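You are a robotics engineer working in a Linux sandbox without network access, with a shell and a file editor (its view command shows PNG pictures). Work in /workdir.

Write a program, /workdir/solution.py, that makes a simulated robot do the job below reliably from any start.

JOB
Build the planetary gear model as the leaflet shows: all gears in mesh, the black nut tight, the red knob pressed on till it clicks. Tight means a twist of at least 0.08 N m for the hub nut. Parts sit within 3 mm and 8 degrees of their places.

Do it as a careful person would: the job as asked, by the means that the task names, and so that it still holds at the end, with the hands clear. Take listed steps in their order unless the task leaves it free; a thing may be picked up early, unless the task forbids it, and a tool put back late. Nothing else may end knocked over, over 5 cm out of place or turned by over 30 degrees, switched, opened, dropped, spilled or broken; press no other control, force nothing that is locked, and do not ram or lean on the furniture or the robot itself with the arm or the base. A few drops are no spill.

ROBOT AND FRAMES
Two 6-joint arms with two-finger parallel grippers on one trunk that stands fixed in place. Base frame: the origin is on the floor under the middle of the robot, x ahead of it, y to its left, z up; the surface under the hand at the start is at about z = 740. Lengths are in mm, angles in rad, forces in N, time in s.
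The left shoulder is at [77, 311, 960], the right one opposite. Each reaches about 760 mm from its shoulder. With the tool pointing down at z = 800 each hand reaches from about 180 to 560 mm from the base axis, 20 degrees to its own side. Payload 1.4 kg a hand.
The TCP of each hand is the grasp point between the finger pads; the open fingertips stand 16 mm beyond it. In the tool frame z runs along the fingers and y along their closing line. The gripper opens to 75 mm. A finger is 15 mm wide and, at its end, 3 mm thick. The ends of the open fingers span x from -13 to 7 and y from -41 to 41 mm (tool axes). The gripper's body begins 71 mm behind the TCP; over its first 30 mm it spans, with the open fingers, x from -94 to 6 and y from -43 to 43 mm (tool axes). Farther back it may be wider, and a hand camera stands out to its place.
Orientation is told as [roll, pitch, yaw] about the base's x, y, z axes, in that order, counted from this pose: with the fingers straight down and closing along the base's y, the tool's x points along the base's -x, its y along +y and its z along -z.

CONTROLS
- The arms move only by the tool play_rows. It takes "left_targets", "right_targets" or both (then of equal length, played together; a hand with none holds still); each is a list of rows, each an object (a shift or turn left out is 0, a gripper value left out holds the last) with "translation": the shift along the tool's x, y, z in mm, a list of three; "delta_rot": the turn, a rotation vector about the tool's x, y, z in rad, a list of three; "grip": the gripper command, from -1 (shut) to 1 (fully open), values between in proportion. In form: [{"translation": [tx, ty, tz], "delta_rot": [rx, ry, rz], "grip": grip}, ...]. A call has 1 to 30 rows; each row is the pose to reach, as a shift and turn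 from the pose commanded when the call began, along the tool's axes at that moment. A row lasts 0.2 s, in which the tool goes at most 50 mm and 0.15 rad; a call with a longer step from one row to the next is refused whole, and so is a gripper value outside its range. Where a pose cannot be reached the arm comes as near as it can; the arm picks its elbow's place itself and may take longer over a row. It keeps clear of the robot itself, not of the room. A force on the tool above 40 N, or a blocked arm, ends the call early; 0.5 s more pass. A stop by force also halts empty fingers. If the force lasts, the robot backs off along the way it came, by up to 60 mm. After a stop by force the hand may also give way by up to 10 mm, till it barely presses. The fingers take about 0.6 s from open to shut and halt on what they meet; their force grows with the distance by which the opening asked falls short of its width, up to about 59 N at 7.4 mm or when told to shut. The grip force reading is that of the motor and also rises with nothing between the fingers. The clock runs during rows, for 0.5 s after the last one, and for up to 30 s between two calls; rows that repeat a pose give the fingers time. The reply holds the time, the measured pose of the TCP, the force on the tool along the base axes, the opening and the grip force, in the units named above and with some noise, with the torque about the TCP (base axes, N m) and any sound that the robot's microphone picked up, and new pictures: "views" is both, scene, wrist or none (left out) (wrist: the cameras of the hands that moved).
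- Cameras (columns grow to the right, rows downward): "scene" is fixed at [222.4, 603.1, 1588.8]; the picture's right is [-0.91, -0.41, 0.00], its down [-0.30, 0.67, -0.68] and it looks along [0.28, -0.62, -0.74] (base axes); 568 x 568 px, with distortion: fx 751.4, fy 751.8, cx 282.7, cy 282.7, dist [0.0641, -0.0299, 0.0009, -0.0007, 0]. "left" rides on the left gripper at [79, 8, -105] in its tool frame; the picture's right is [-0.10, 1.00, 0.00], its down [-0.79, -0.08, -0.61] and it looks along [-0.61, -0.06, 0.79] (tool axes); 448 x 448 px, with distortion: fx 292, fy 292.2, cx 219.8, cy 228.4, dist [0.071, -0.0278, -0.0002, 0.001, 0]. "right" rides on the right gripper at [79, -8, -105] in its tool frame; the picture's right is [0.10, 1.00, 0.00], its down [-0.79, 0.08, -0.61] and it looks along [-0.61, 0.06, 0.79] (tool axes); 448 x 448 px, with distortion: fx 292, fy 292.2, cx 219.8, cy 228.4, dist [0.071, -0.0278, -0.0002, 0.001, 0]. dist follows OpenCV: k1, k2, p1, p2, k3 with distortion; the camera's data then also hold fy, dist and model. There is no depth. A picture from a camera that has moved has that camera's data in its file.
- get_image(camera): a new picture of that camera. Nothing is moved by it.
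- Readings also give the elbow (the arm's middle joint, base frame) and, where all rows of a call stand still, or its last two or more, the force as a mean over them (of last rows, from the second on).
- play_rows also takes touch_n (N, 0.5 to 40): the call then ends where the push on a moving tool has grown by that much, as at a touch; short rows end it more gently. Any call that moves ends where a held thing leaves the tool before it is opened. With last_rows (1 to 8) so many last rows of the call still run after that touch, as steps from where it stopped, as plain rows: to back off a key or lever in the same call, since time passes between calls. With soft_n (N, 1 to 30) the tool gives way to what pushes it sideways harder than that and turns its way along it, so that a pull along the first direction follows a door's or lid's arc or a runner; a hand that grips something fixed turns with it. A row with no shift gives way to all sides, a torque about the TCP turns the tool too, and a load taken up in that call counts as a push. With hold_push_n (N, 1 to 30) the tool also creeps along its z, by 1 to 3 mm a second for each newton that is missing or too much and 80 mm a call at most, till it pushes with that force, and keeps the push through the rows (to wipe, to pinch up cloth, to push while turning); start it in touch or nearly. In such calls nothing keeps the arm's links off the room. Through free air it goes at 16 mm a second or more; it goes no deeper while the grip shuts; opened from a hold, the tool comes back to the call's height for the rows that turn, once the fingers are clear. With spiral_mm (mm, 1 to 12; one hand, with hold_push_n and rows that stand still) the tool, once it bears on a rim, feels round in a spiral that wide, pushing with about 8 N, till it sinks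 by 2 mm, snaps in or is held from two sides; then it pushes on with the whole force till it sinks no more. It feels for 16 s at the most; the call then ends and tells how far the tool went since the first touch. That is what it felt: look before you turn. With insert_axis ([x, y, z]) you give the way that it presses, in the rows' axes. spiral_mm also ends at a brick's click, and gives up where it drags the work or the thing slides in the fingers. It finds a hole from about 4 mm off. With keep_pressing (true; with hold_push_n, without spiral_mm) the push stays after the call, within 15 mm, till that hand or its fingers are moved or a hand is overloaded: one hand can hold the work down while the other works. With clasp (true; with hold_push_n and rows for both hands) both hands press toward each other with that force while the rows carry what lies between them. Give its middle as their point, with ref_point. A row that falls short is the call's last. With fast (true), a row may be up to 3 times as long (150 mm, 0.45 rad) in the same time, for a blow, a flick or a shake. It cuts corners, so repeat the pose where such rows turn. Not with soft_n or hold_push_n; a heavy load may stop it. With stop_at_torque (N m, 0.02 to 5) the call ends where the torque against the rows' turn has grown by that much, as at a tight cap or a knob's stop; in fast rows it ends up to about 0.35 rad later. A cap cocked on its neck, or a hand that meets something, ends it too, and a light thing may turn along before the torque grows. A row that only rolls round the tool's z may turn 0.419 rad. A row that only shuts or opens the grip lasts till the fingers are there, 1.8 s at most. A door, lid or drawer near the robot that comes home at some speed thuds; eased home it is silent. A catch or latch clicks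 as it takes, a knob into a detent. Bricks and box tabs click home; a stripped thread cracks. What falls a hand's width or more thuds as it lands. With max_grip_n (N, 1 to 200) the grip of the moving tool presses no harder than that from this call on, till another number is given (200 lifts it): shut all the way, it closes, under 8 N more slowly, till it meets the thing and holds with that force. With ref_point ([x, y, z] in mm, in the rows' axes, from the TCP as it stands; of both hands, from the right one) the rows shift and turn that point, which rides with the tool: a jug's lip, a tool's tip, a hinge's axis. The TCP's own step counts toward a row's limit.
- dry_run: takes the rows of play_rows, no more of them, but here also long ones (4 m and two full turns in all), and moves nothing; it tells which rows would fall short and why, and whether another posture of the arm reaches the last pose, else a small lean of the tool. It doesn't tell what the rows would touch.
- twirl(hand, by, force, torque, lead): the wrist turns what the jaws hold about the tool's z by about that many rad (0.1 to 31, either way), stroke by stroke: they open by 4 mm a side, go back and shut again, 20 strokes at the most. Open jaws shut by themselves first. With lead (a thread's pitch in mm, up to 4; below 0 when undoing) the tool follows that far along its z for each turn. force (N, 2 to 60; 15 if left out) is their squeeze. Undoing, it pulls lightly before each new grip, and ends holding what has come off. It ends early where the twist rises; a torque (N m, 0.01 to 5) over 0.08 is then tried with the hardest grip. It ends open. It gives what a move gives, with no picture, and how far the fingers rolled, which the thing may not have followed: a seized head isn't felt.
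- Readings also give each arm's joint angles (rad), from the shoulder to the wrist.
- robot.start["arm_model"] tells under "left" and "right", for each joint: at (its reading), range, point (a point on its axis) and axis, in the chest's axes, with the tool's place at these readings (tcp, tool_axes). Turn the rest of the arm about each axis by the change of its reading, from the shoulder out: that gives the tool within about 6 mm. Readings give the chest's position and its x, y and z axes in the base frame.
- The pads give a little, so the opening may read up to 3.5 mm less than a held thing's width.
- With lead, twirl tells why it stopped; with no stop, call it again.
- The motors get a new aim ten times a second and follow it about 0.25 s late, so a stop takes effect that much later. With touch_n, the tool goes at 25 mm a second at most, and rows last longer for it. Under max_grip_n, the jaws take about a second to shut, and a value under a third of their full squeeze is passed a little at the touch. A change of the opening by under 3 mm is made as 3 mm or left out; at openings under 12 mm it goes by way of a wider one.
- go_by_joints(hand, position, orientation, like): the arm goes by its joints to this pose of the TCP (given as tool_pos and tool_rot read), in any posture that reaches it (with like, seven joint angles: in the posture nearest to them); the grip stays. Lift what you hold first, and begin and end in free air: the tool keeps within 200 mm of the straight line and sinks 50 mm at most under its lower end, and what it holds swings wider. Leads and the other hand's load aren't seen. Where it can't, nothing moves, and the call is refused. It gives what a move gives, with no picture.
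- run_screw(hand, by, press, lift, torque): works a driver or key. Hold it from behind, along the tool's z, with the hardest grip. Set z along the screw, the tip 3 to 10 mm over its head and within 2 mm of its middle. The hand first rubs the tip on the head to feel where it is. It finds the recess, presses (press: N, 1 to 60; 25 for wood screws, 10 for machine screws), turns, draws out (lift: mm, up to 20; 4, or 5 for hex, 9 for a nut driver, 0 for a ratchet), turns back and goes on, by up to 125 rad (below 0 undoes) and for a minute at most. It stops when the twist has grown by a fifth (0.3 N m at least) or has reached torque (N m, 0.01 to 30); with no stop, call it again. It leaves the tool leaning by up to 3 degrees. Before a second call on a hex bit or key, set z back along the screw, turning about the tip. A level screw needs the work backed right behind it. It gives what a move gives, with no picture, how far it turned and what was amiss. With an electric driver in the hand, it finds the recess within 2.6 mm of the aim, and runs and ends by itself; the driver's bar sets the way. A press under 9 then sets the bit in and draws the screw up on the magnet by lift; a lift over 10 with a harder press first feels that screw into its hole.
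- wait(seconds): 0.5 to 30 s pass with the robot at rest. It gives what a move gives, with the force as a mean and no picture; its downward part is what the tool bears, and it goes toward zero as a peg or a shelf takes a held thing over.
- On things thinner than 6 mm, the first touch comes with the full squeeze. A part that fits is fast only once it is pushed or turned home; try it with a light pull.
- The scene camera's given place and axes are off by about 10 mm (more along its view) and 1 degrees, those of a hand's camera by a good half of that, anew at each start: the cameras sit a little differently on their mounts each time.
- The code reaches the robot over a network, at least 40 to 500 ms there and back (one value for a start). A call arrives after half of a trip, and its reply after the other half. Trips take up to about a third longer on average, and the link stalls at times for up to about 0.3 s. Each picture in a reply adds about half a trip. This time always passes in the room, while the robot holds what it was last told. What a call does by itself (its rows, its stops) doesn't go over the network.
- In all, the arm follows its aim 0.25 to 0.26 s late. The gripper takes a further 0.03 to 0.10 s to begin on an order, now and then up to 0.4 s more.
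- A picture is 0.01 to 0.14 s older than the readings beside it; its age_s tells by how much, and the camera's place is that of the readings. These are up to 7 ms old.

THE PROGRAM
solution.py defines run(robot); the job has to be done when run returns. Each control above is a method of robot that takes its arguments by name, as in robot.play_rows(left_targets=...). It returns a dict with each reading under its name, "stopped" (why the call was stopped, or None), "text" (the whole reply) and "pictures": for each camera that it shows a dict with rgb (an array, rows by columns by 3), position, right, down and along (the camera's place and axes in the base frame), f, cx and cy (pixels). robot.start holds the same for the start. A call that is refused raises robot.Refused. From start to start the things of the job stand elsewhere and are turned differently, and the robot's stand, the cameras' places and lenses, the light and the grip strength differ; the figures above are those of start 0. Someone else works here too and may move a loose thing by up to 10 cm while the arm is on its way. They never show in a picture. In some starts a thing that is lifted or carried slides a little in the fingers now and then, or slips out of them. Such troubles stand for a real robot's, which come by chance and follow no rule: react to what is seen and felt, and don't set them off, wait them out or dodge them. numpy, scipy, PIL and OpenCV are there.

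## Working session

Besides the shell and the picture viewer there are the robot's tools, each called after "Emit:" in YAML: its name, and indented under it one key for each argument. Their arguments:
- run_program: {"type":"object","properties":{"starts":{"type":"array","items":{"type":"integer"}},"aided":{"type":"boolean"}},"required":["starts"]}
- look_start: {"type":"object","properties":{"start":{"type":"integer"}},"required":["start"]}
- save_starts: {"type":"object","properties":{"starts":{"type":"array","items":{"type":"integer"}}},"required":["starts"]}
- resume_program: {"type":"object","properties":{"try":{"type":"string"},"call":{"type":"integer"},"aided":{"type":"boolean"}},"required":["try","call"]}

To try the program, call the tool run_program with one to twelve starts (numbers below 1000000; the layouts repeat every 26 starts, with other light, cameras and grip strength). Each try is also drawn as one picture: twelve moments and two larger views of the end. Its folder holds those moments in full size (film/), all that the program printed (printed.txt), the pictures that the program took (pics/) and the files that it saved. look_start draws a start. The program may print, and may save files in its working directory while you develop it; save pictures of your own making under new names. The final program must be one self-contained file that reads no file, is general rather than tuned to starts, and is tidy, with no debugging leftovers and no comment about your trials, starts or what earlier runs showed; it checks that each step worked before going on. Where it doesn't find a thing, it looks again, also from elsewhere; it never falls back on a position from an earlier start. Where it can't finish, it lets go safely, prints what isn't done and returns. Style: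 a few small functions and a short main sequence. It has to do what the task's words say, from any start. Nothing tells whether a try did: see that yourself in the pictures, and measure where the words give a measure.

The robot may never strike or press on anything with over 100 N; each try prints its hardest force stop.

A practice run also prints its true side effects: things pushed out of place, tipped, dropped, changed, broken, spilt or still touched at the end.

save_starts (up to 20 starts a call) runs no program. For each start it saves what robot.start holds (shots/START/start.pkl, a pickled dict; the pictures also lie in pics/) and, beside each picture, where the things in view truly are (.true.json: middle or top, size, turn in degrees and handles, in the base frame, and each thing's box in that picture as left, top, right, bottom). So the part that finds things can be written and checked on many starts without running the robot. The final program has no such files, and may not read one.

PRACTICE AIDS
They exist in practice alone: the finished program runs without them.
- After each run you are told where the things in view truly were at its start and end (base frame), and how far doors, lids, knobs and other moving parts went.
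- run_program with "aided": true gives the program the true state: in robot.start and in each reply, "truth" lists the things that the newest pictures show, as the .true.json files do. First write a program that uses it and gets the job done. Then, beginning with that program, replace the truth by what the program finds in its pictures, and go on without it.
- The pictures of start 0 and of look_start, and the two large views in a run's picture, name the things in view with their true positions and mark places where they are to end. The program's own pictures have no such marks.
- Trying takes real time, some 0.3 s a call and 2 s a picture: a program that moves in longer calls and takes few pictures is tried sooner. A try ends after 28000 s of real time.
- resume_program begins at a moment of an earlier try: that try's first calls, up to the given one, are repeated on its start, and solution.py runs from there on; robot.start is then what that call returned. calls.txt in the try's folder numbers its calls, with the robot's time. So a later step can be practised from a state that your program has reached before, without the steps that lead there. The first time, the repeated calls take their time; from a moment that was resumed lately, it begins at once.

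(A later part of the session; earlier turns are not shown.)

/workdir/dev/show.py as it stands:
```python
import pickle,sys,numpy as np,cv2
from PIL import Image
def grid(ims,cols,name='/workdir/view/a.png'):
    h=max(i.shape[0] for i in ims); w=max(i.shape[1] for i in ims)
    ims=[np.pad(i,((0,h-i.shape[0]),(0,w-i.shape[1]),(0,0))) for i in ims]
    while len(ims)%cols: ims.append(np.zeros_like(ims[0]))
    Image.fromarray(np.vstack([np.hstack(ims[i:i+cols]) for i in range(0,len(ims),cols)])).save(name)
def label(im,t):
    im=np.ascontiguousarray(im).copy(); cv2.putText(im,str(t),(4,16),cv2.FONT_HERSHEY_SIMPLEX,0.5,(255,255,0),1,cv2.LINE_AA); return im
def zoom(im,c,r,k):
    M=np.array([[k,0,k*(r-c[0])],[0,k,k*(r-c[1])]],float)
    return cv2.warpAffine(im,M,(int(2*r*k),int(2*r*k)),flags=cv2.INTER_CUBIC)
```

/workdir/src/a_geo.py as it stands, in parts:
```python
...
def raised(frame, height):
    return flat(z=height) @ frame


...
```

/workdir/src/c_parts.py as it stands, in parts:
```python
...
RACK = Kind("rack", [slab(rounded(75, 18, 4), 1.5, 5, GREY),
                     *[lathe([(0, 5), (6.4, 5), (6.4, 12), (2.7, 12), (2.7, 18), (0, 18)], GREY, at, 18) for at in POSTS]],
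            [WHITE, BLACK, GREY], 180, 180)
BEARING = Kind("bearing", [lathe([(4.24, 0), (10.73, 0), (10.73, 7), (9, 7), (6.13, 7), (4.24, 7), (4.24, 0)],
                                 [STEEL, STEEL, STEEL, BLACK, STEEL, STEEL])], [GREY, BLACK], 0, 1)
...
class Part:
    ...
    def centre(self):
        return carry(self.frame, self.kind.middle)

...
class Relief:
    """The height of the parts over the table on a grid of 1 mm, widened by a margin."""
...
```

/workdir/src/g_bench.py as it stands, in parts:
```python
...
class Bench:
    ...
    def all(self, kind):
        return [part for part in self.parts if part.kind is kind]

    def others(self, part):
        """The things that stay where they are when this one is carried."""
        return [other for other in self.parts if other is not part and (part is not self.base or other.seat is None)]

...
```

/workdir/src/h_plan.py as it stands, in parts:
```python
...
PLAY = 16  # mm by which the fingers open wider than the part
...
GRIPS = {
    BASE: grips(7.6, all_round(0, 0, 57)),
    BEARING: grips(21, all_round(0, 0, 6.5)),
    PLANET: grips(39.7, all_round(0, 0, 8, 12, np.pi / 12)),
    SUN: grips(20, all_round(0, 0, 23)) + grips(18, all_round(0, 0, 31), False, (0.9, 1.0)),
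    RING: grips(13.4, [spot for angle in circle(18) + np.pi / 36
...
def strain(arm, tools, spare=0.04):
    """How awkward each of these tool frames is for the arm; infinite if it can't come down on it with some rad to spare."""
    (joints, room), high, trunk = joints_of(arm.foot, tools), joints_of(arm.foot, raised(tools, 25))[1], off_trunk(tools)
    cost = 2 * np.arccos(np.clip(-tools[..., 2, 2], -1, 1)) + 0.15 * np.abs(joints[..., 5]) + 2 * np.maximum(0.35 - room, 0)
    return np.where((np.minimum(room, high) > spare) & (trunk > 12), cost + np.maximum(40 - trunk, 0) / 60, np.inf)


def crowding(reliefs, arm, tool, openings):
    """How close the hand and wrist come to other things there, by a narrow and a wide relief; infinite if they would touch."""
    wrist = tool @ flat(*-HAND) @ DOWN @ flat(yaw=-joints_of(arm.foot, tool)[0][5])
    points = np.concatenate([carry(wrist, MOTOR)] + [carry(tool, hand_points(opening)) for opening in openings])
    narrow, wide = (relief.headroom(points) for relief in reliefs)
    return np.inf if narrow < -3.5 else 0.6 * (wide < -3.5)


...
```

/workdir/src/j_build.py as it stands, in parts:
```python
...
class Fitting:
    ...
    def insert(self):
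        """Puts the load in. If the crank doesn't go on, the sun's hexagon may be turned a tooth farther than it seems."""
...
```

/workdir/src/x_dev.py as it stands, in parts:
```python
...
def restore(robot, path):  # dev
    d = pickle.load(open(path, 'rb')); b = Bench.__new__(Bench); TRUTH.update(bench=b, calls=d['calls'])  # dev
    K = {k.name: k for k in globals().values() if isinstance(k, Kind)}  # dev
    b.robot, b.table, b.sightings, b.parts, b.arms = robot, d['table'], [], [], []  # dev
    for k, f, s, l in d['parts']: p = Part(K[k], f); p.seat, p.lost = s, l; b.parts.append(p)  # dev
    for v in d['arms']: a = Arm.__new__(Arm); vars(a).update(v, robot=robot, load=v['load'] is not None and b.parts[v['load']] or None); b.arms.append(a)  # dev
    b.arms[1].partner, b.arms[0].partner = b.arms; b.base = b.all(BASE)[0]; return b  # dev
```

```bash
cd /workdir; cat src/a_geo.py src/b_shape.py src/e_kin.py src/f_arm.py
```

```text
"""Builds the planetary gear model: every part is found, gripped, lined up and checked by the hand cameras."""
from collections import namedtuple
from contextlib import suppress
from copy import copy
from functools import cached_property, lru_cache, partial
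from itertools import product

import cv2
import numpy as np
from scipy import ndimage
from scipy.optimize import least_squares
from scipy.spatial.transform import Rotation


# ---------------------------------------------------------------- frames (4 x 4 matrices; mm and rad)

def turn(vector):
    return cv2.Rodrigues(np.array(vector, float))[0]


def turn_of(frame):
    return Rotation.from_matrix(frame[:3, :3]).as_rotvec()


def pose(position=(0, 0, 0), rotation=np.eye(3)):
    frame = np.eye(4)
    frame[:3, :3], frame[:3, 3] = rotation, position
    return frame


def flat(x=0.0, y=0.0, z=0.0, yaw=0.0):
    return pose([x, y, z], turn([0, 0, yaw]))


def tipped(pitch):
    return pose(rotation=turn([0, pitch, 0]))


def inv(frame):
    return pose(-frame[:3, :3].T @ frame[:3, 3], frame[:3, :3].T)


def carry(frame, points):
    return np.asarray(points, float) @ frame[:3, :3].T + frame[:3, 3]


def nudged(frame, step):
    """The frame shifted by step[:3] and turned about its own origin by step[3:], both in outer axes."""
    return pose(frame[:3, 3] + step[:3], turn(step[3:]) @ frame[:3, :3])


def gap(start, end):
    """The step that nudges start onto end."""
    return np.r_[end[:3, 3] - start[:3, 3], turn_of(end[:3, :3] @ start[:3, :3].T)]


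def raised(frame, height):
    return flat(z=height) @ frame


def yaw_of(frame):
    return np.arctan2(frame[1, 0], frame[0, 0])


def tilt_of(frame):
    return np.arccos(np.clip(frame[2, 2], -1, 1))


def wrap(angle, period=2 * np.pi):
    return (angle + period / 2) % period - period / 2


def length(vector):
    return np.linalg.norm(vector, axis=-1)


def unit(vector):
    return vector / np.maximum(length(vector), 1e-9)[..., None]


def circle(count, period=2 * np.pi):
    return np.arange(count) * period / count


# ---------------------------------------------------------------- shapes

WOOD, GREY, WHITE, BLACK, ORANGE, YELLOW, BLUE, GREEN, RED, STEEL = range(10)


class Mesh:
    """Quads and their edges, from stacks of closed loops. A solid is (loops, paint of each band)."""

    def __init__(self, *solids):
        quads, paints, ends, sides, count = [], [], [], [], 0
        for loops, paint in solids:
            bands, size = len(loops) - 1, loops.shape[1]
            ahead = np.roll(loops, -1, 1)
            index = count + np.arange(bands * size).reshape(bands, size)
            quads.append(np.stack([loops[:-1], ahead[:-1], ahead[1:], loops[1:]], 2).reshape(-1, 4, 3))
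            paints.append(np.repeat(np.broadcast_to(paint, bands), size))
            for far, beside in (ahead[:-1], np.roll(index, 1, 0)), (loops[1:], np.roll(index, 1, 1)):
                ends.append(np.stack([loops[:-1], far], 2).reshape(-1, 2, 3))
                sides.append(np.stack([index, beside], 2).reshape(-1, 2))
            count += bands * size
        self.solids = solids
        self.quads, self.paints = np.concatenate(quads), np.concatenate(paints)
        self.ends, self.sides = np.concatenate(ends), np.concatenate(sides)
        self.normals = unit(np.cross(self.quads[:, 2] - self.quads[:, 0], self.quads[:, 3] - self.quads[:, 1]))
        one, other = self.sides.T
        self.sharp = ((self.normals[one] * self.normals[other]).sum(1) < 0.8) | (self.paints[one] != self.paints[other])


def joined(placed):
    return Mesh(*[(carry(frame, loops), paint) for mesh, frame in placed for loops, paint in mesh.solids])


def lathe(profile, paint, at=(0, 0), count=36):
    """A turned solid from (radius, z) pairs: out along the bottom, up, and in along the top.
    A negative radius stands for a hexagon of that half width."""
    angles = circle(count)
    loops = []
    for radius, z in profile:
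        radii = radius if radius >= 0 else -radius / np.cos(wrap(angles - np.pi / 6, np.pi / 3))
        loops.append(np.c_[at[0] + radii * np.cos(angles), at[1] + radii * np.sin(angles), np.full(count, z)])
    return np.array(loops), paint


def stack(sections, paint, yaw=0.0):
    """A solid from (convex outline, z) sections, bottom first."""
    loops = [np.c_[outline, np.full(len(outline), z)] for outline, z in sections]
    lids = [np.tile(loop.mean(0), (len(loop), 1)) for loop in (loops[0], loops[-1])]
    return carry(flat(yaw=yaw), [lids[0], *loops, lids[1]]), paint


def slab(outline, bottom, top, paint, yaw=0.0):
    return stack([(outline, bottom), (outline, top)], paint, yaw)


def mirrored(*half):
    """A whole outline from its half at y > 0, given in order of rising x."""
    return np.r_[np.array(half) * [1, -1], np.array(half)[::-1]]


def rounded(half_x, half_y, radius):
    angles = np.linspace(0, np.pi / 2, 6)
    corner = np.c_[half_x - radius + radius * np.cos(angles), half_y - radius + radius * np.sin(angles)]
    return np.r_[corner, corner[::-1] * [-1, 1], -corner, corner[::-1] * [1, -1]]


def teeth(count, outline, height, taper, paint):
    thin = outline * [1, 0.2]
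    sections = [(thin, 0), (outline, taper), (outline, height - taper), (thin, height)]
    return [stack(sections, paint, yaw) for yaw in circle(count)]


# ---------------------------------------------------------------- the arms' geometry

DOWN = np.diag([-1.0, 1, -1, 1])
UPPER_ARM, FOREARM, WRIST, HAND = 264.0, np.array([245.0, 60.0]), 74.0, np.array([44.0, 0, 166.3])
MOTOR = list(product(range(45, 106, 10), range(-30, 31, 10), [-36]))  # points under the motor that stands out of the wrist
# Joints are counted so that both arms share them: swing, shoulder, elbow, pitch, lean, roll.
LOW_LIMITS, HIGH_LIMITS = np.array([-2.5, -1.45, -1.05, -3.0, -1.45, -2.0]), np.array([2.5, 2.0, 1.2, -0.1, 1.45, 2.0])


def tool_of(foot, joints):
    """The tool's frame, for an arm whose swing axis passes through foot at the shoulder's height."""
    swing, shoulder, elbow, pitch, lean, roll = joints
    return (flat(*foot, swing) @ flat(20) @ tipped(shoulder) @ flat(z=UPPER_ARM) @ tipped(elbow) @ flat(FOREARM[0], 0, FOREARM[1])
            @ tipped(pitch) @ flat(z=-WRIST) @ pose(rotation=turn([lean, 0, 0])) @ flat(yaw=roll) @ DOWN @ flat(*HAND))


def joints_of(foot, tools):
    """The joints for one or many tool frames, and how far (rad) they are inside their limits."""
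    x, y, z = np.moveaxis(tools[..., :3, 3] - tools[..., :3, :3] @ HAND - foot, -1, 0)
    swing, axes = np.arctan2(y, x), (tools @ DOWN)[..., :3, :3]
    cos, sin = np.cos(swing)[..., None], np.sin(swing)[..., None]
    out, side = cos * axes[..., 0, :] + sin * axes[..., 1, :], cos * axes[..., 1, :] - sin * axes[..., 0, :]
    slope = np.arctan2(out[..., 2], axes[..., 2, 2])
    ahead, up = np.hypot(x, y) - 20 + WRIST * np.sin(slope), z + WRIST * np.cos(slope)
    fore = length(FOREARM)
    bend = np.arccos(np.clip((ahead ** 2 + up ** 2 - UPPER_ARM ** 2 - fore ** 2) / (2 * UPPER_ARM * fore), -1, 1))
    shoulder = np.arctan2(ahead, up) - np.arctan2(fore * np.sin(bend), UPPER_ARM + fore * np.cos(bend))
    elbow = bend - np.arctan2(*FOREARM)
    lean, roll = -np.arcsin(np.clip(side[..., 2], -1, 1)), np.arctan2(side[..., 0], side[..., 1])
    joints = np.stack([swing, shoulder, elbow, slope - shoulder - elbow, lean, roll], -1)
    return joints, np.minimum(joints - LOW_LIMITS, HIGH_LIMITS - joints).min(-1)


def off_trunk(tools):
    """How far (mm) the gripper's back, fingers and camera stay from the space that the robot keeps round its trunk."""
    x, _, z, _ = np.moveaxis(tools @ np.array([[-70, 0, -92, 1], [-18, 0, -24, 1], [90, 0, -105, 1]]).T, -2, 0)
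    return (np.hypot(np.maximum(x - 186, 0), np.maximum(z - 860, 0)) - [50, 30, 10]).min(-1)


def sag(joints):
    """What the links' own weight adds to the joints' readings."""
    upper, fore, hand = np.cumsum(joints[1:4])
    return np.array([0, 10 * np.sin(upper) - 7 * np.cos(fore), 7 * np.cos(fore), -7 * np.sin(hand), 0, 0]) / 1000


def levers(joints, point=(0, 0, 0)):
    """How fast a point of the tool rises with each joint."""
    heights = [carry(tool_of(np.zeros(3), joints + step), point)[2] for step in np.r_[np.zeros((1, 6)), np.eye(6) / 1000]]
    return (np.array(heights[1:]) - heights[0]) * 1000


# ---------------------------------------------------------------- one arm

FRICTION = np.array([8.5, 26, 18, 15, 15, 14]) / 1000  # rad by which a joint trails its command
BACKLASH = np.array([3.1, 1.7, 0.5, 0.4, 1.7, 1.9]) / 1000  # rad by which it trails its own reading
RUN_UP = np.array([8, 20, 15, 20, 14, 14]) / 1000  # rad that it needs to settle into sliding one way
STIFFNESS = np.array([80, 80, 80, 10, 10, 10]) * 1000.0  # N mm per rad
AHEAD = joints_of(np.zeros(3), flat(300, 0, -60) @ DOWN)[0]


class Mishap(Exception):
    """A step went wrong in a way that calls for a fresh look."""


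class Arm:
    """Moves one hand by its joints, and knows where it truly is from the readings and what its camera taught it."""

    def __init__(self, robot, side):
        self.robot, self.side, self.sign = robot, side, 1 if side == "left" else -1
        self.told_foot = np.array(robot.start["chest position"]) + [60, 300 * self.sign, 0]
        self.grip, self.weight, self.load, self.hold, self.parked, self.clicks = 1.0, 0.0, None, None, False, 0
        self.note(robot.start)
        self.aim, self.unsure, self.partner, self.trim = self.read, True, None, np.zeros((2, 6))
        picture = robot.start["pictures"][side]
        self.wood = wood_in(picture["rgb"][:len(picture["rgb"]) // 3])
        self.told_mount = self.seen_mount = inv(self.read) @ View(picture, self.wood).pose
        self.correct(np.zeros(15))

    def correct(self, errors):
        """Allows for these errors of the joints' readings, the camera's mount and the foot's place.
        Straight ahead of the shoulder, those of the joints turn the tool without shifting it."""
        self.errors, self.offsets, self.mount = errors, errors[:6], nudged(np.eye(4), errors[6:12]) @ self.seen_mount
        self.foot = self.told_foot + errors[12:] + (tool_of(self.told_foot, AHEAD) - tool_of(self.told_foot, AHEAD + self.offsets))[:3, 3]

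    def note(self, reply):
        self.reply, self.opening = reply, reply[self.side + "_opening"]
        rotation = Rotation.from_euler("xyz", reply[self.side + "_tool_rot"]).as_matrix()
        self.read = pose(reply[self.side + "_tool_pos"], rotation) @ DOWN
        self.clicks += "snap" in reply["text"] or "click" in reply["text"]

    @property
    def joints(self):
        read, aim = joints_of(self.told_foot, np.array([self.read, self.aim]))[0]
        return read + self.offsets + sag(read) + BACKLASH * np.tanh(4 * (read - aim) / FRICTION)

    @property
    def tool(self):
        return tool_of(self.foot, self.joints)

    def solve(self, frame):
        """The joints for a tool frame; beyond the arm's reach, the tool leans outward till it gets there."""
        x, y = unit(frame[:2, 3] - self.foot[:2])
        leaning = [nudged(frame, [0, 0, 0, y * lean, -x * lean, 0]) for lean in np.arange(0, 0.8, 0.02)]
        joints, room = joints_of(self.foot, np.array(leaning))
        return np.clip(joints[(room > 0).argmax()], LOW_LIMITS, HIGH_LIMITS)

    def look(self):
        view = View(self.robot.get_image(camera=self.side)["pictures"][self.side], self.wood)
        self.read = view.pose @ inv(self.told_mount)
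        view.arm, view.joints, view.opening = self, self.joints - self.offsets, self.opening
        self.place(view)
        keep(view)  # dev
        return view

    def place(self, view):
        view.tool = tool_of(self.foot, view.joints + self.offsets)
        view.pose, view.blockers = view.tool @ self.mount, [(fingers(view.opening), view.tool), (BODY, view.tool)]

    def own(self, view):
        """The view in the tool's frame."""
        view = copy(view)
        view.pose, view.blockers = self.mount, [(mesh, np.eye(4)) for mesh, _ in view.blockers]
        return view

    def steps(self, start, end):
        """Tool frames from start to end, both joints, each within a row's limits of the one before."""
        step = gap(tool_of(self.told_foot, start), tool_of(self.told_foot, end))
        if length(step[:3]) < 48 and length(step[3:]) < 0.145:
            return [tool_of(self.told_foot, end)]
        return self.steps(start, (start + end) / 2) + self.steps((start + end) / 2, end)

    def send(self, targets):
        """Plays these rows, and tells why they ended early if they did. After a stop, neither arm's aim is known."""
        self.note(self.robot.play_rows(**{self.side + "_targets": targets}))
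        remark(self.reply)  # dev
        if self.reply["stopped"]:
            self.unsure = self.partner.unsure = True
        elif "out of reach" in self.reply["text"]:
            self.unsure = True
            return "out of reach"
        return self.reply["stopped"]

    def take_aim(self):
        """Commands the pose that the arm is in, so that its aim is known again."""
        self.note(self.robot.wait(seconds=0.5))
        self.aim = self.read
        position, orientation, like = (self.reply[self.side + key] for key in ("_tool_pos", "_tool_rot", "_joint angles"))
        with suppress(self.robot.Refused):
            self.note(self.robot.go_by_joints(hand=self.side, position=position, orientation=orientation, like=like))
            self.unsure = bool(self.reply["stopped"])
            self.partner.unsure |= self.unsure
        log("   resync", self.side, self.unsure, gap(self.aim, self.read)); remark(self.reply)  # dev

    def play(self, rows, push=0.0):
        """Commands these joints, a row each, pushing down with so many newtons; raises Mishap at an early end."""
        if self.unsure:
            self.take_aim()
        loads = self.weight - np.broadcast_to(push, len(rows))
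        rows = [row - self.offsets - sag(row) + (load and load * levers(row, PAD) / STIFFNESS) for row, load in zip(rows, loads)]
        rows = [joints_of(self.told_foot, self.aim)[0], *np.clip(rows, LOW_LIMITS - 0.05, HIGH_LIMITS + 0.06)]
        frames, self.parked = [frame for pair in zip(rows, rows[1:]) for frame in self.steps(*pair)], False
        for first in range(0, len(frames), 30):
            steps, self.aim = inv(self.aim) @ frames[first:first + 30], frames[:first + 30][-1]
            trouble = self.send([{"translation": list(step[:3, 3]), "delta_rot": list(turn_of(step)), "grip": self.grip} for step in steps])
            if trouble:
                self.aim = self.read
                raise Mishap(trouble)

    def open(self, opening):
        self.grip = float(np.clip(opening / 37.5 - 1, -1, 1))
        if self.send([{"grip": self.grip}]):
            self.send([{"grip": self.grip}])

    def follow(self, frames, push=0.0):
        """Moves through the frames, a row each, with each joint's command ahead by its friction."""
        last, lead, rows = self.joints, np.zeros(6), []
        for joints in map(self.solve, frames):
            lead, last = np.clip(lead + 4 * (joints - last), -FRICTION, FRICTION), joints
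            rows.append(joints + lead)
        self.play(rows + rows[-1:], np.pad(np.broadcast_to(push, len(rows)), (0, 1), "edge"))

    def glide(self, goal, pace=12.0):
        start = self.tool
        step = gap(start, goal)
        count = int(max(length(step[:3]) / pace, length(step[3:]) / 0.08)) + 2
        self.follow([nudged(start, step * share) for share in np.arange(1, count + 1) / count])

    def rise(self, height, pace=12.0):
        self.glide(raised(self.tool, height), pace)

    def sink(self, goal, rise=12, depth=0):
        """Backs up, then comes down through the goal and on by depth, with every joint sliding its own fixed way
        so that friction repeats itself. Gives the joints wanted at the end, and the trim for that way."""
        heights = np.r_[np.linspace(rise, 0, 9), -np.linspace(0, depth, int(depth / 4 + 1.9))[1:], -depth]
        path = np.array([self.solve(raised(goal, height)) for height in heights])
        way = np.array([1, 1, 1 if path[8, 2] > path[0, 2] else -1, -1, -1, 1])
        trim = self.trim[int(way[2] > 0)]
        fade = np.maximum(1 - (1 - heights[:, None] / rise) * [1.6, 1, 1, 1, 1.6, 1.6], 0)
        path -= way * np.maximum(RUN_UP - way * (path[8] - path[0]), 0) * fade
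        self.play([path[0] - way * FRICTION] * 2 + list(path + way * FRICTION + trim))
        return path[-1], trim

    def land(self, goal, within=2.0, rise=12):
        """Comes to rest on a goal in free air, and learns from the miss."""
        for _ in range(3):
            wanted, trim = self.sink(goal, rise)
            miss = gap(self.tool, goal)
            if length(miss[:3]) < 7:
                trim[:] = np.clip(trim + 0.4 * (wanted - self.joints), -0.02, 0.02)
            log("   land", miss[:3], np.degrees(miss[3:]), (self.joints - wanted) * 1000, trim * 1000)  # dev
            if length(miss[:3] * [1, 1, 0.5]) < within:
                break

    def points(self):
        """Points of the hand and its load, in the tool's frame."""
        return np.r_[hand_points(self.opening), carry(self.hold, self.load.kind.points)] if self.load else hand_points(self.opening)

    def travel(self, goal, parts, floor=70):
        """Goes to the goal by the joints, as high as the parts on the way require; on long ways, floor mm up at least."""
        relief, points = Relief([part for part in parts if part is not self.load], 15), self.points()
        start, end = self.joints, self.solve(goal)
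        ends = gap(self.tool, goal)
        relief.heights = np.maximum(relief.heights + 15, TABLE + floor * (length(ends[:2]) > 60))
        count = int(max(length(ends[:3]) / 36, np.abs(end - start).max() / 0.1, length(ends[3:]) / 0.11)) + 3
        frames = [tool_of(self.foot, joints) for joints in np.linspace(start, end, count)]
        needs = ndimage.maximum_filter1d(np.maximum([-relief.headroom(carry(frame, points)) for frame in frames], 0), 3)
        lifts = np.minimum(np.maximum.accumulate(needs), np.maximum.accumulate(needs[::-1])[::-1])
        rows = [self.solve(raised(frame, lift)) for frame, lift in zip(frames, lifts)]
        if lifts[0] > 3:
            self.rise(lifts[0])
        leads = FRICTION * np.clip((end - start) * 20, -1, 1)
        self.play([row + leads for row in rows[1:] + rows[-1:]])
        if lifts[-1] > 3:
            self.glide(goal)
```

```bash
cd /workdir; ls runs | tail -20; ls runs/042_start124 | grep -v '^v' ; grep -n -E "rack|bearing" runs/042_start124/log.txt | head -80; cat dev/tp.py
```

```text
038_start120
038_start121
038_start122
038_start127
039_start114
039_start121
040_start121
041_start121
042_start114
042_start123
042_start124
042_start125
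042_start126
042_start128
042_start129
042_start130
042_start131
042_start140
042_start144
042_start147
c0000.pkl
c0116.pkl
c0147.pkl
c0167.pkl
c0200.pkl
c0228.pkl
c0237.pkl
c0246.pkl
c0255.pkl
c0264.pkl
c0273.pkl
c0282.pkl
c0291.pkl
c0300.pkl
c0309.pkl
c0318.pkl
c0328.pkl
calls.txt
film
film.png
log.txt
pics
printed.txt
solution.py
22: 131 c76   spot rack [('0.86', array([457., 110.])), ('0.85', array([461., 113.])), ('0.83', array([462., 113.])), ('0.63', array([453., 109.])), ('0.63', array([441., -21.])), ('0.60', array([452., 111.]))]
30: 150 c81     notice rack ['0.51', '0.51']
31: 150 c81     noticed 32 rack [454.9 108.8 747.9] [-2.2 -0.9 -2.1] 
32: 150 c81   rack [456.1 109.5 736. ] [-1.6 -0.5 89.8] 0.48
33: 150 c81     bearing [457.6 161.8 746.1] 0.0 0.61 TRUE-me [2.4 0.2 5.4] foot [752.0, 759.0] tilt 0 yaw -90.0
34: 150 c81     bearing [457.5 108.5 746.5] 1.0 0.55 TRUE-me [2.5 1.5 5.1] foot [752.0, 759.0] tilt 0 yaw -90.0
35: 150 c81     bearing [457.1  55.6 747.5] 1.0 0.50 TRUE-me [2.9 2.4 4. ] foot [752.0, 759.0] tilt 0 yaw -90.0
54: 208 c116  checkpoint bearing
55: 208 c116  plan bearing right final cost 2.49 tilt 0.02 rolls [-1.7, -0.7]
59: 219 c120  rack [457.2 111.5 740.4] [-1.  -0.5 90.1] 0.51
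60: 219 c120    bearing [457.4 163.8 751.9] 1.0 0.63 TRUE-me [ 2.6 -1.9 -0.4] foot [752.0, 759.0] tilt 0 yaw -90.0
61: 219 c120    bearing [457.8 111.4 751.9] 1.0 0.61 TRUE-me [ 2.2 -1.4 -0.4] foot [752.0, 759.0] tilt 0 yaw -90.0
62: 219 c120    bearing [458.1  59.1 752.5] 1.0 0.55 TRUE-me [ 2.  -1.1 -1. ] foot [752.0, 759.0] tilt 0 yaw -90.0
63: 219 c120    noticed 43 bearing [458.   59.1 756. ] [1.  3.5 4.9] TRUE-me [ 2.  -1.1 -1. ] foot [752.0, 759.0] tilt 0 yaw -90.0
64: 219 c120  plan bearing right final cost 2.49 tilt 0.01 rolls [1.8, -0.7]
65: 230 c124  rack [458.9 111.5 742.8] [-0.4  0.  90.6] 0.49
66: 230 c124    bearing [458.5 111.6 754.6] 0.0 0.60 TRUE-me [ 1.5 -1.6 -3.1] foot [752.0, 759.0] tilt 0 yaw -90.0
67: 230 c124    bearing [457.8 164.2 754.4] 1.0 0.57 TRUE-me [ 2.2 -2.2 -2.9] foot [752.0, 759.0] tilt 0 yaw -90.0
68: 230 c124    bearing [459.1  59.5 754.6] 1.0 0.47 TRUE-me [ 1.  -1.6 -3.1] foot [752.0, 759.0] tilt 0 yaw -90.0
69: 230 c124    noticed 44 bearing [459.   59.6 758.1] [1.  0.5 2.2] TRUE-me [ 1.  -1.6 -3.1] foot [752.0, 759.0] tilt 0 yaw -90.0
98: 289 c147    settle 52 bearing [ 0.1 -0.   0.3  0.1  0.6  1.3] 0.47 col 1.00 TRUE-me [ 3.3 -0.5  0.2] foot [755.0, 762.0] tilt 1 yaw 113.0
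99: 289 c147  checkpoint bearing
100: 289 c147  plan bearing left [290. -40. 740.] cost 1.89 tilt 0.02 rolls [1.4, -0.1]
101: 300 c152  rack [451.8 106.9 741.2] [-0.7  0.7 89.6] 0.52
102: 300 c152    bearing [452.7 159.4 752.4] 1.0 0.53 TRUE-me [ 7.3  2.6 -0.9] foot [752.0, 759.0] tilt 0 yaw -90.0
103: 300 c152    bearing [452.3 106.9 752.9] 1.0 0.46 TRUE-me [ 7.6  3.  -1.4] foot [752.0, 759.0] tilt 0 yaw -90.0
104: 300 c152    noticed 53 bearing [452.4 107.  756.4] [-5.1 -1.5  6.5] TRUE-me [ 7.6  3.  -1.4] foot [752.0, 759.0] tilt 0 yaw -90.0
105: 300 c152  plan bearing left [290. -40. 740.] cost 0.60 tilt 0.02 rolls [1.4, -0.1]
106: 304 c155  rack [453.2 107.6 739.7] [-0.2  1.  89.8] 0.51
107: 304 c155    bearing [453.7 160.5 751. ] 1.0 0.44 TRUE-me [6.2 1.4 0.5] foot [752.0, 759.0] tilt 0 yaw -90.0
108: 304 c155    bearing [453.7 108.  751.6] 1.0 0.41 TRUE-me [ 6.3  2.  -0.1] foot [752.0, 759.0] tilt 0 yaw -90.0
109: 304 c155    noticed 54 bearing [453.7 108.  755.1] [ 1.3  1.  -1.3] TRUE-me [ 6.3  2.  -0.1] foot [752.0, 759.0] tilt 0 yaw -90.0
116: 332 c167  checkpoint bearing
117: 332 c167  plan bearing right final cost 1.01 tilt 0.00 rolls [0.2, -0.1]
118: 345 c173    notice bearing ['0.50', '0.50']
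119: 345 c173    noticed 56 bearing [290.2 -37.5 744.2] [-0.1  2.5  0.7] TRUE-me [ 0.8 -0.5 -1.2] foot [740.0, 747.0] tilt 0 yaw 150.0
120: 345 c173  plan bearing right final cost -0.35 tilt 0.00 rolls [0.2, -0.1]
121: 348 c176    notice bearing ['0.39', '0.40']
122: 348 c176    noticed 57 bearing [289.4 -37.  743.7] [-0.8  0.6 -0.5] TRUE-me [ 1.6 -1.  -0.7] foot [740.0, 747.0] tilt 0 yaw 150.0
152: 404 c200    settle 65 bearing [ 0.1  0.2 -0.2 -0.4  0.6 -1.1] 0.47 col 1.00 TRUE-me [1.6 0.8 0.6] foot [755.0, 762.0] tilt 0 yaw 112.0
153: 404 c200  checkpoint bearing
154: 404 c200  drag bearing left cost 1.51 tilt 0.60
155: 416 c205  rack [458.1 109.5 739. ] [-0.2  1.8 89.6] 0.55
156: 416 c205    bearing [459.1 161.8 749.7] 2.0 0.57 TRUE-me [0.8 0.1 1.8] foot [752.0, 759.0] tilt 0 yaw -90.0
157: 416 c205    noticed 66 bearing [459.2 161.9 753.2] [1.7 0.1 3.7] TRUE-me [0.8 0.1 1.8] foot [752.0, 759.0] tilt 0 yaw -90.0
158: 416 c205  drag bearing left cost 1.42 tilt 0.60
160: 421 c208  rack [457.8 109.  738.1] [-0.1  1.6 89.5] 0.59
161: 421 c208    bearing [459.1 161.3 748.9] 2.0 0.58 TRUE-me [0.9 0.6 2.6] foot [752.0, 759.0] tilt 0 yaw -90.0
162: 421 c208    noticed 67 bearing [459.1 161.4 752.4] [-0.1 -0.4 -0.9] TRUE-me [0.9 0.6 2.6] foot [752.0, 759.0] tilt 0 yaw -90.0
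163: 421 c208  drag bearing left cost 1.42 tilt 0.60
165: 428 c212  rack [457.7 110.8 736.1] [-0.   1.6 89.7] 0.56
166: 428 c212    bearing [458.4 163.4 747. ] 1.0 0.34 TRUE-me [ 0.6 -1.5  5.5] foot [752.0, 759.0] tilt 1 yaw -87.0
167: 428 c212    noticed 69 bearing [458.4 163.5 750.5] [-0.7  2.1 -1.9] TRUE-me [ 0.6 -1.5  5.5] foot [752.0, 759.0] tilt 1 yaw -87.0
169: 430 c214  rack [457.2 108.7 735.8] [-0.   1.3 89.5] 0.59
170: 430 c214    bearing [464.8 166.8 743.1] 22.0 0.45 TRUE-me [-6.9 -5.4  9.6] foot [752.0, 759.0] tilt 0 yaw -92.0
171: 430 c214    noticed 70 bearing [465.9 167.4 746.4] [ 7.5  3.9 -4.1] TRUE-me [-6.9 -5.4  9.6] foot [752.0, 759.0] tilt 0 yaw -92.0
173: 433 c216  rack [457.9 109.5 737.4] [ 0.   1.7 89.8] 0.58
174: 433 c216    bearing [458.  162.2 748.3] 2.0 0.57 TRUE-me [ 0.9 -0.2  3.2] foot [752.0, 759.0] tilt 0 yaw -92.0
175: 433 c216    noticed 71 bearing [458.1 162.2 751.8] [-7.9 -5.2  5.4] TRUE-me [ 0.9 -0.2  3.2] foot [752.0, 759.0] tilt 0 yaw -92.0
176: 433 c216  drag bearing left cost 1.42 tilt 0.60
178: 438 c219  rack [457.4 108.6 738.3] [ 0.   1.9 89.5] 0.58
179: 438 c219    bearing [458.  161.3 749. ] 2.0 0.54 TRUE-me [0.9 0.6 2.5] foot [752.0, 759.0] tilt 0 yaw -92.0
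180: 438 c219    noticed 72 bearing [458.1 161.4 752.5] [ 0.  -0.8  0.8] TRUE-me [0.9 0.6 2.5] foot [752.0, 759.0] tilt 0 yaw -92.0
181: 438 c219  drag bearing left cost 1.42 tilt 0.60
183: 445 c223  rack [456.9 108.3 736.1] [ 0.2  1.  89.7] 0.58
185: 448 c225  rack [457.2 108.6 737.3] [ 0.1  1.9 89.6] 0.56
186: 448 c225  MISHAP Mishap("the bearing isn't where it was") 
187: 453 c228  checkpoint bearing
188: 458 c231  rack [442.3 108.4 742.5] [ 0.7  0.8 89.6] 0.50
189: 458 c231    bearing [446.6 159.5 751. ] 29.0 0.54 TRUE-me [14.7  2.3  4. ] foot [749.0, 768.0] tilt 34 yaw -86.0
190: 458 c231    noticed 76 bearing [448.3 159.7 754. ] [-9.8 -1.7  1.5] TRUE-me [14.7  2.3  4. ] foot [749.0, 768.0] tilt 34 yaw -86.0
191: 458 c231  plan bearing left [290. -40. 740.] cost 3.07 tilt 0.09 rolls [0.6, -0.4]
192: 463 c234  rack [444.1 108.6 740.7] [ 0.3  1.3 89.5] 0.53
193: 463 c234  MISHAP Mishap("the bearing isn't where it was") 
194: 468 c237  checkpoint bearing
195: 472 c240  rack [445.6 108.2 741.7] [ 0.3  0.7 89.7] 0.51
196: 472 c240    bearing [450.1 159.7 750. ] 30.0 0.54 TRUE-me [11.1  2.1  5. ] foot [749.0, 768.0] tilt 34 yaw -86.0
197: 472 c240    noticed 78 bearing [451.9 159.9 753. ] [ 3.6  0.1 -1. ] TRUE-me [11.1  2.1  5. ] foot [749.0, 768.0] tilt 34 yaw -86.0
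198: 472 c240  plan bearing left [290. -40. 740.] cost 3.00 tilt 0.08 rolls [0.3, -0.7]
199: 476 c243  rack [452.5 108.9 738.4] [ 0.7  0.6 90. ] 0.55
import sys,json; sys.path.insert(0,'dev')
from lib import *
import lib
quiet=len(sys.argv)<2
if quiet: lib.log=lambda *a:None
NAMES={'gear base':BASE,'ball bearing':BEARING,'planet gear':PLANET,'sun gear':SUN,'ring gear':RING,'three-armed keeper':KEEPER,'crank arm':CRANK,'hub nut':NUT,'crank knob':KNOB}
class R: pass
def layout(n,rng=None):
    T={}
    for f in glob.glob(f'/workdir/shots/{n}/pics/*.true.json'):
        d=json.load(open(f)); d=d if isinstance(d,list) else d.get('things',d)
        for t in d: T[(t['name'],tuple(t['centre']))]=t
    r=R(); r.start=pickle.load(open(f'/workdir/shots/{n}/start.pkl','rb'))
    b=Bench(r); b.table=np.zeros(Relief.SHAPE,np.uint8); b.table[90:,150:1220]=1
    for t in T.values():
        k=NAMES.get(t['name'])
        if k is None: continue
        c=np.array(t['centre']); yaw=np.radians(t['yaw']) if rng is None else rng.uniform(0,6.3)
        f=flat(yaw=yaw)@k.rests[0]; f=flat(*(c-carry(f,k.middle))[:2],t['foot_top_z'][0] if k is BEARING else TABLE)@f
        if k is BEARING and t['tilt']>5: f[2,3]=748.5
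        b.parts.append(Part(k,f))
    b.base=b.all(BASE)[0]
    return b
for n in ([int(a) for a in sys.argv[1:]] or range(26)):
  for rng in None,np.random.default_rng(n):
    b=layout(n,rng); out=['%s'%b.base.centre[:2].round()]; t=time.time()
    try:
        if not builders(b):
            m=next_move(b,b.arms,b.base,[]); b.set_base(m.goal); out.append('base->%s'%m.goal[:2,3].round())
        out.append('/'.join(a.side[0] for a in builders(b)))
        for st in STEPS:
            loose=[p for p in b.all(st.kind) if p.seat is None]
            if not loose: out.append('(%s missing)'%st.kind.name); 
            if not loose and st.kind in(SUN,CRANK): break
            if not loose: continue
            p=min(loose,key=lambda p:length(p.centre-b.base.centre)); w=st.kind.name[:2]+':'
            for k in range(5):
                m=next_move(b,b.arms,p,b.all(st.host)[0].frame@st.seat@np.array([flat(yaw=y) for y in circle({KEEPER:3,CRANK:6}.get(st.kind,24))]))
                if not m:
                    a,f,g=best_drag(b,b.arms,p); p.frame=g@inv(f)@p.frame; w+='drag%d'%(10*tilt_of(f@DOWN)+.5); continue
                w+=m.arm.side[0].upper()+'%d'%(10*tilt_of(p.frame@m.grip.frame@DOWN)+.5)+('' if p.kind is not KNOB else '>%d'%(10*tilt_of(m.goal@m.grip.frame@DOWN)+.5))
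                p.frame=m.goal if tilt_of(m.goal)>1 or m.final else flat(*m.goal[:2,3],TABLE,yaw_of(m.goal))
                if m.final: p.seat=inv(b.base.frame)@m.goal; break
            else: w+='LOOP'
            out.append(w)
    except Exception as e: out.append('FAIL %s at %s'%(e,p.centre))
    print(n,' '.join(out),'%.0fs'%(time.time()-t),flush=True)
```

```bash
cd /workdir; cat dev/lib.py; cat > dev/t41.py <<'E'
import sys; sys.path.insert(0,'dev')
from lib import *
import lib
class R: pass
r=R(); r.start={}
b=restore(r,'/workdir/runs/042_start124/c0200.pkl'); b.site=None
p=[p for p in b.all(BEARING) if p.seat is None][0]
print(p.frame[:3,3], b.all(RACK)[0].frame[:3,3], [(q.kind.name,q.centre.round()) for q in b.parts])
reliefs=[Relief(b.others(p),m) for m in (3,8)]
def census():
  for arm in b.arms:
    ok=[g for g in GRIPS[BEARING] if strain(arm,p.frame@g.frame)<np.inf]
    free=[g for g in ok if crowding(reliefs,arm,p.frame@g.frame,(g.width,g.width+PLAY))<np.inf]
    print(arm.side,len(ok),len(free))
census()
for dz in 1,1,1,1,1:
    p.frame=raised(p.frame,dz); print(p.frame[2,3]); census()
E
python dev/t41.py
```

```text
import os,sys,glob,pickle,time
os.environ['DEVLIB']='1'; os.environ['OMP_NUM_THREADS']='1'; os.environ['OPENBLAS_NUM_THREADS']='1'
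exec(compile(''.join(open(f).read() for f in sorted(glob.glob('/workdir/src/[a-x]_*.py'))),'src','exec'))
from show import *
cv2.setNumThreads(1)
np.set_printoptions(precision=2,suppress=True,linewidth=200)
def load(run): return pickle.load(open(f'/workdir/runs/{run}/pics.pkl','rb'))
def overlay(view,items,others=(),size=400,r=None,bright=1.0):
    at=np.concatenate([Edges(view,m,f,others,spacing=1.2).at for m,f in items])
    if not len(at): at=np.array([[0,0],[447,447.]])
    c=(at.max(0)+at.min(0))/2; r=r or (at.max(0)-at.min(0)).max()/2+6; k=size/2/r
    im=cv2.warpAffine((255*(view.rgb/255.)**bright).astype(np.uint8),np.array([[k,0,k*(r-c[0])],[0,k,k*(r-c[1])]]),(size,size),flags=cv2.INTER_CUBIC)
    for u,v in (at-c+r)*k: cv2.circle(im,(int(u*16),int(v*16)),11,(0,255,255),-1,cv2.LINE_AA,4)
    return im
PAL=np.uint8([(200,160,95),(128,128,128),(255,255,255),(0,0,0),(255,110,0),(255,255,0),(0,60,255),(0,200,0),(255,0,0),(0,255,255)])
from kin import rmat
def toolread(o,side): return pose(o[side+'_tool_pos'],rmat(o[side+'_tool_rot']))
def refine(fn,P,free,groups,its=(2,1.5,1,1,0.7,0.7),ps=1.0,smooth=None):
    """groups: dict(views,frame,sig); fn(P,view)->Mesh"""
    P=dict(P); P0=dict(P); n=len(free); N=n+6*len(groups); F0=[g['frame'] for g in groups]
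    for width in its:
        data=[]; cache={}
        for i,g in enumerate(groups):
            for v in g['views']:
                key=round(getattr(v,'opening',0),1)
                if key not in cache: cache[key]=fn(P,v),[fn(dict(P,**{k:P[k]+1e-3}),v) for k in free]
                mesh,dm=cache[key]; f=g['frame']
                e=Edges(v,mesh,f,spacing=1.5)
                if not len(e.at): continue
                off,st=e.seen(np.ceil(3*width)); Jm=np.zeros((len(off),N)); Jm[:,n+6*i:n+6*i+6]=e.slopes(f)
                for j,m in enumerate(dm):
                    x=m.ends[e.index]; Jm[:,j]=((v.project(carry(f,x[:,0]*(1-e.share)+x[:,1]*e.share))-e.at)*e.across).sum(1)/1e-3
                data.append((Jm,off,st))
        Jm,off,st=[np.concatenate(x) for x in zip(*data)]
        prior=np.diag(1/np.r_[np.full(n,ps),np.concatenate([g['sig'] for g in groups])]**2); step=np.zeros(N)
        back=np.r_[[P0[k]-P[k] for k in free],np.concatenate([gap(g['frame'],g.get('prior',f)) for g,f in zip(groups,F0)])]
        for _ in range(8):
            pull=st*np.exp(-0.5*((off-(Jm@step)[:,None])/width)**2); w=pull.sum(1)/(pull.sum(1)+.3); t=(pull*off).sum(1)/(pull.sum(1)+1e-9)
            step=np.linalg.solve(Jm.T*w@Jm/width**2+prior,Jm.T*w@t/width**2+prior@back)
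        for j,k in enumerate(free): P[k]+=step[j]
        for i,g in enumerate(groups): g['frame']=nudged(g['frame'],step[n+6*i:n+6*i+6])
    print(' '.join('%s=%.2f'%(k,P[k]) for k in free),'w %.2f rms %.2f'%(w.mean(),np.sqrt((w*(t-Jm@step)**2).sum()/w.sum())))
    return P
def rays_of(v,px):
    K=np.array([[v.focal[0],0,v.centre[0]],[0,v.focal[1],v.centre[1]],[0,0,1]])
    return np.c_[cv2.undistortPoints(np.array(px,float).reshape(-1,1,2),K,np.array(v.dist,float)).reshape(-1,2),np.ones(len(px))]
class FakeArm: pass
def vload(run,n):
    d=pickle.load(open(f'/workdir/runs/{run}/v%03d.pkl'%n,'rb'))
    v=View(dict(rgb=d['rgb'],f=d['focal'][0],fy=d['focal'][1],cx=d['centre'][0],cy=d['centre'][1],dist=d['dist'],position=d['pose'][:3,3],right=d['pose'][:3,0],down=d['pose'][:3,1],along=d['pose'][:3,2]),d['wood'] if 'wood' in d else wood_in(pickle.load(open(f'/workdir/runs/{run}/v%03d.pkl'%(1 if d['side']=='right' else 7),'rb'))['rgb'][:150]))
    v.d=d; v.tool=d['tool']; v.opening=d['opening']; v.number=n; v.joints=d['joints']
    v.blockers=[(fingers(v.opening),v.tool),(BODY,v.tool)]
    K={k.name:k for k in globals().values() if isinstance(k,Kind)}
    v.parts=[Part(K[k],f) for k,f in d['parts'] if k in K]; v.load=d['load'] and Part(K[d['load'][0]],v.tool@d['load'][1])
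    return v
[457.56 161.77 746.07] [453.22 107.56 739.67] [('base', array([425., -74., 773.])), ('rack', array([453., 108., 750.])), ('planet', array([681., -49., 747.])), ('planet', array([ 622., -153.,  747.])), ('planet', array([737., 171., 749.])), ('sun', array([582., 227., 760.])), ('ring', array([ 566., -275.,  747.])), ('keeper', array([607., 111., 745.])), ('crank', array([ 414., -205.,  750.])), ('nut', array([ 431., -379.,  745.])), ('knob', array([ 359., -362.,  750.])), ('bearing', array([458., 162., 750.])), ('bearing', array([ 439., -107.,  758.])), ('bearing', array([389., -70., 759.]))]
right 18 0
left 91 0
747.0650597984699
right 18 0
left 91 2
748.0650597984699
right 18 1
left 91 23
749.0650597984699
right 18 16
left 91 69
750.0650597984699
right 18 18
left 91 72
751.0650597984699
right 18 18
left 91 72
```

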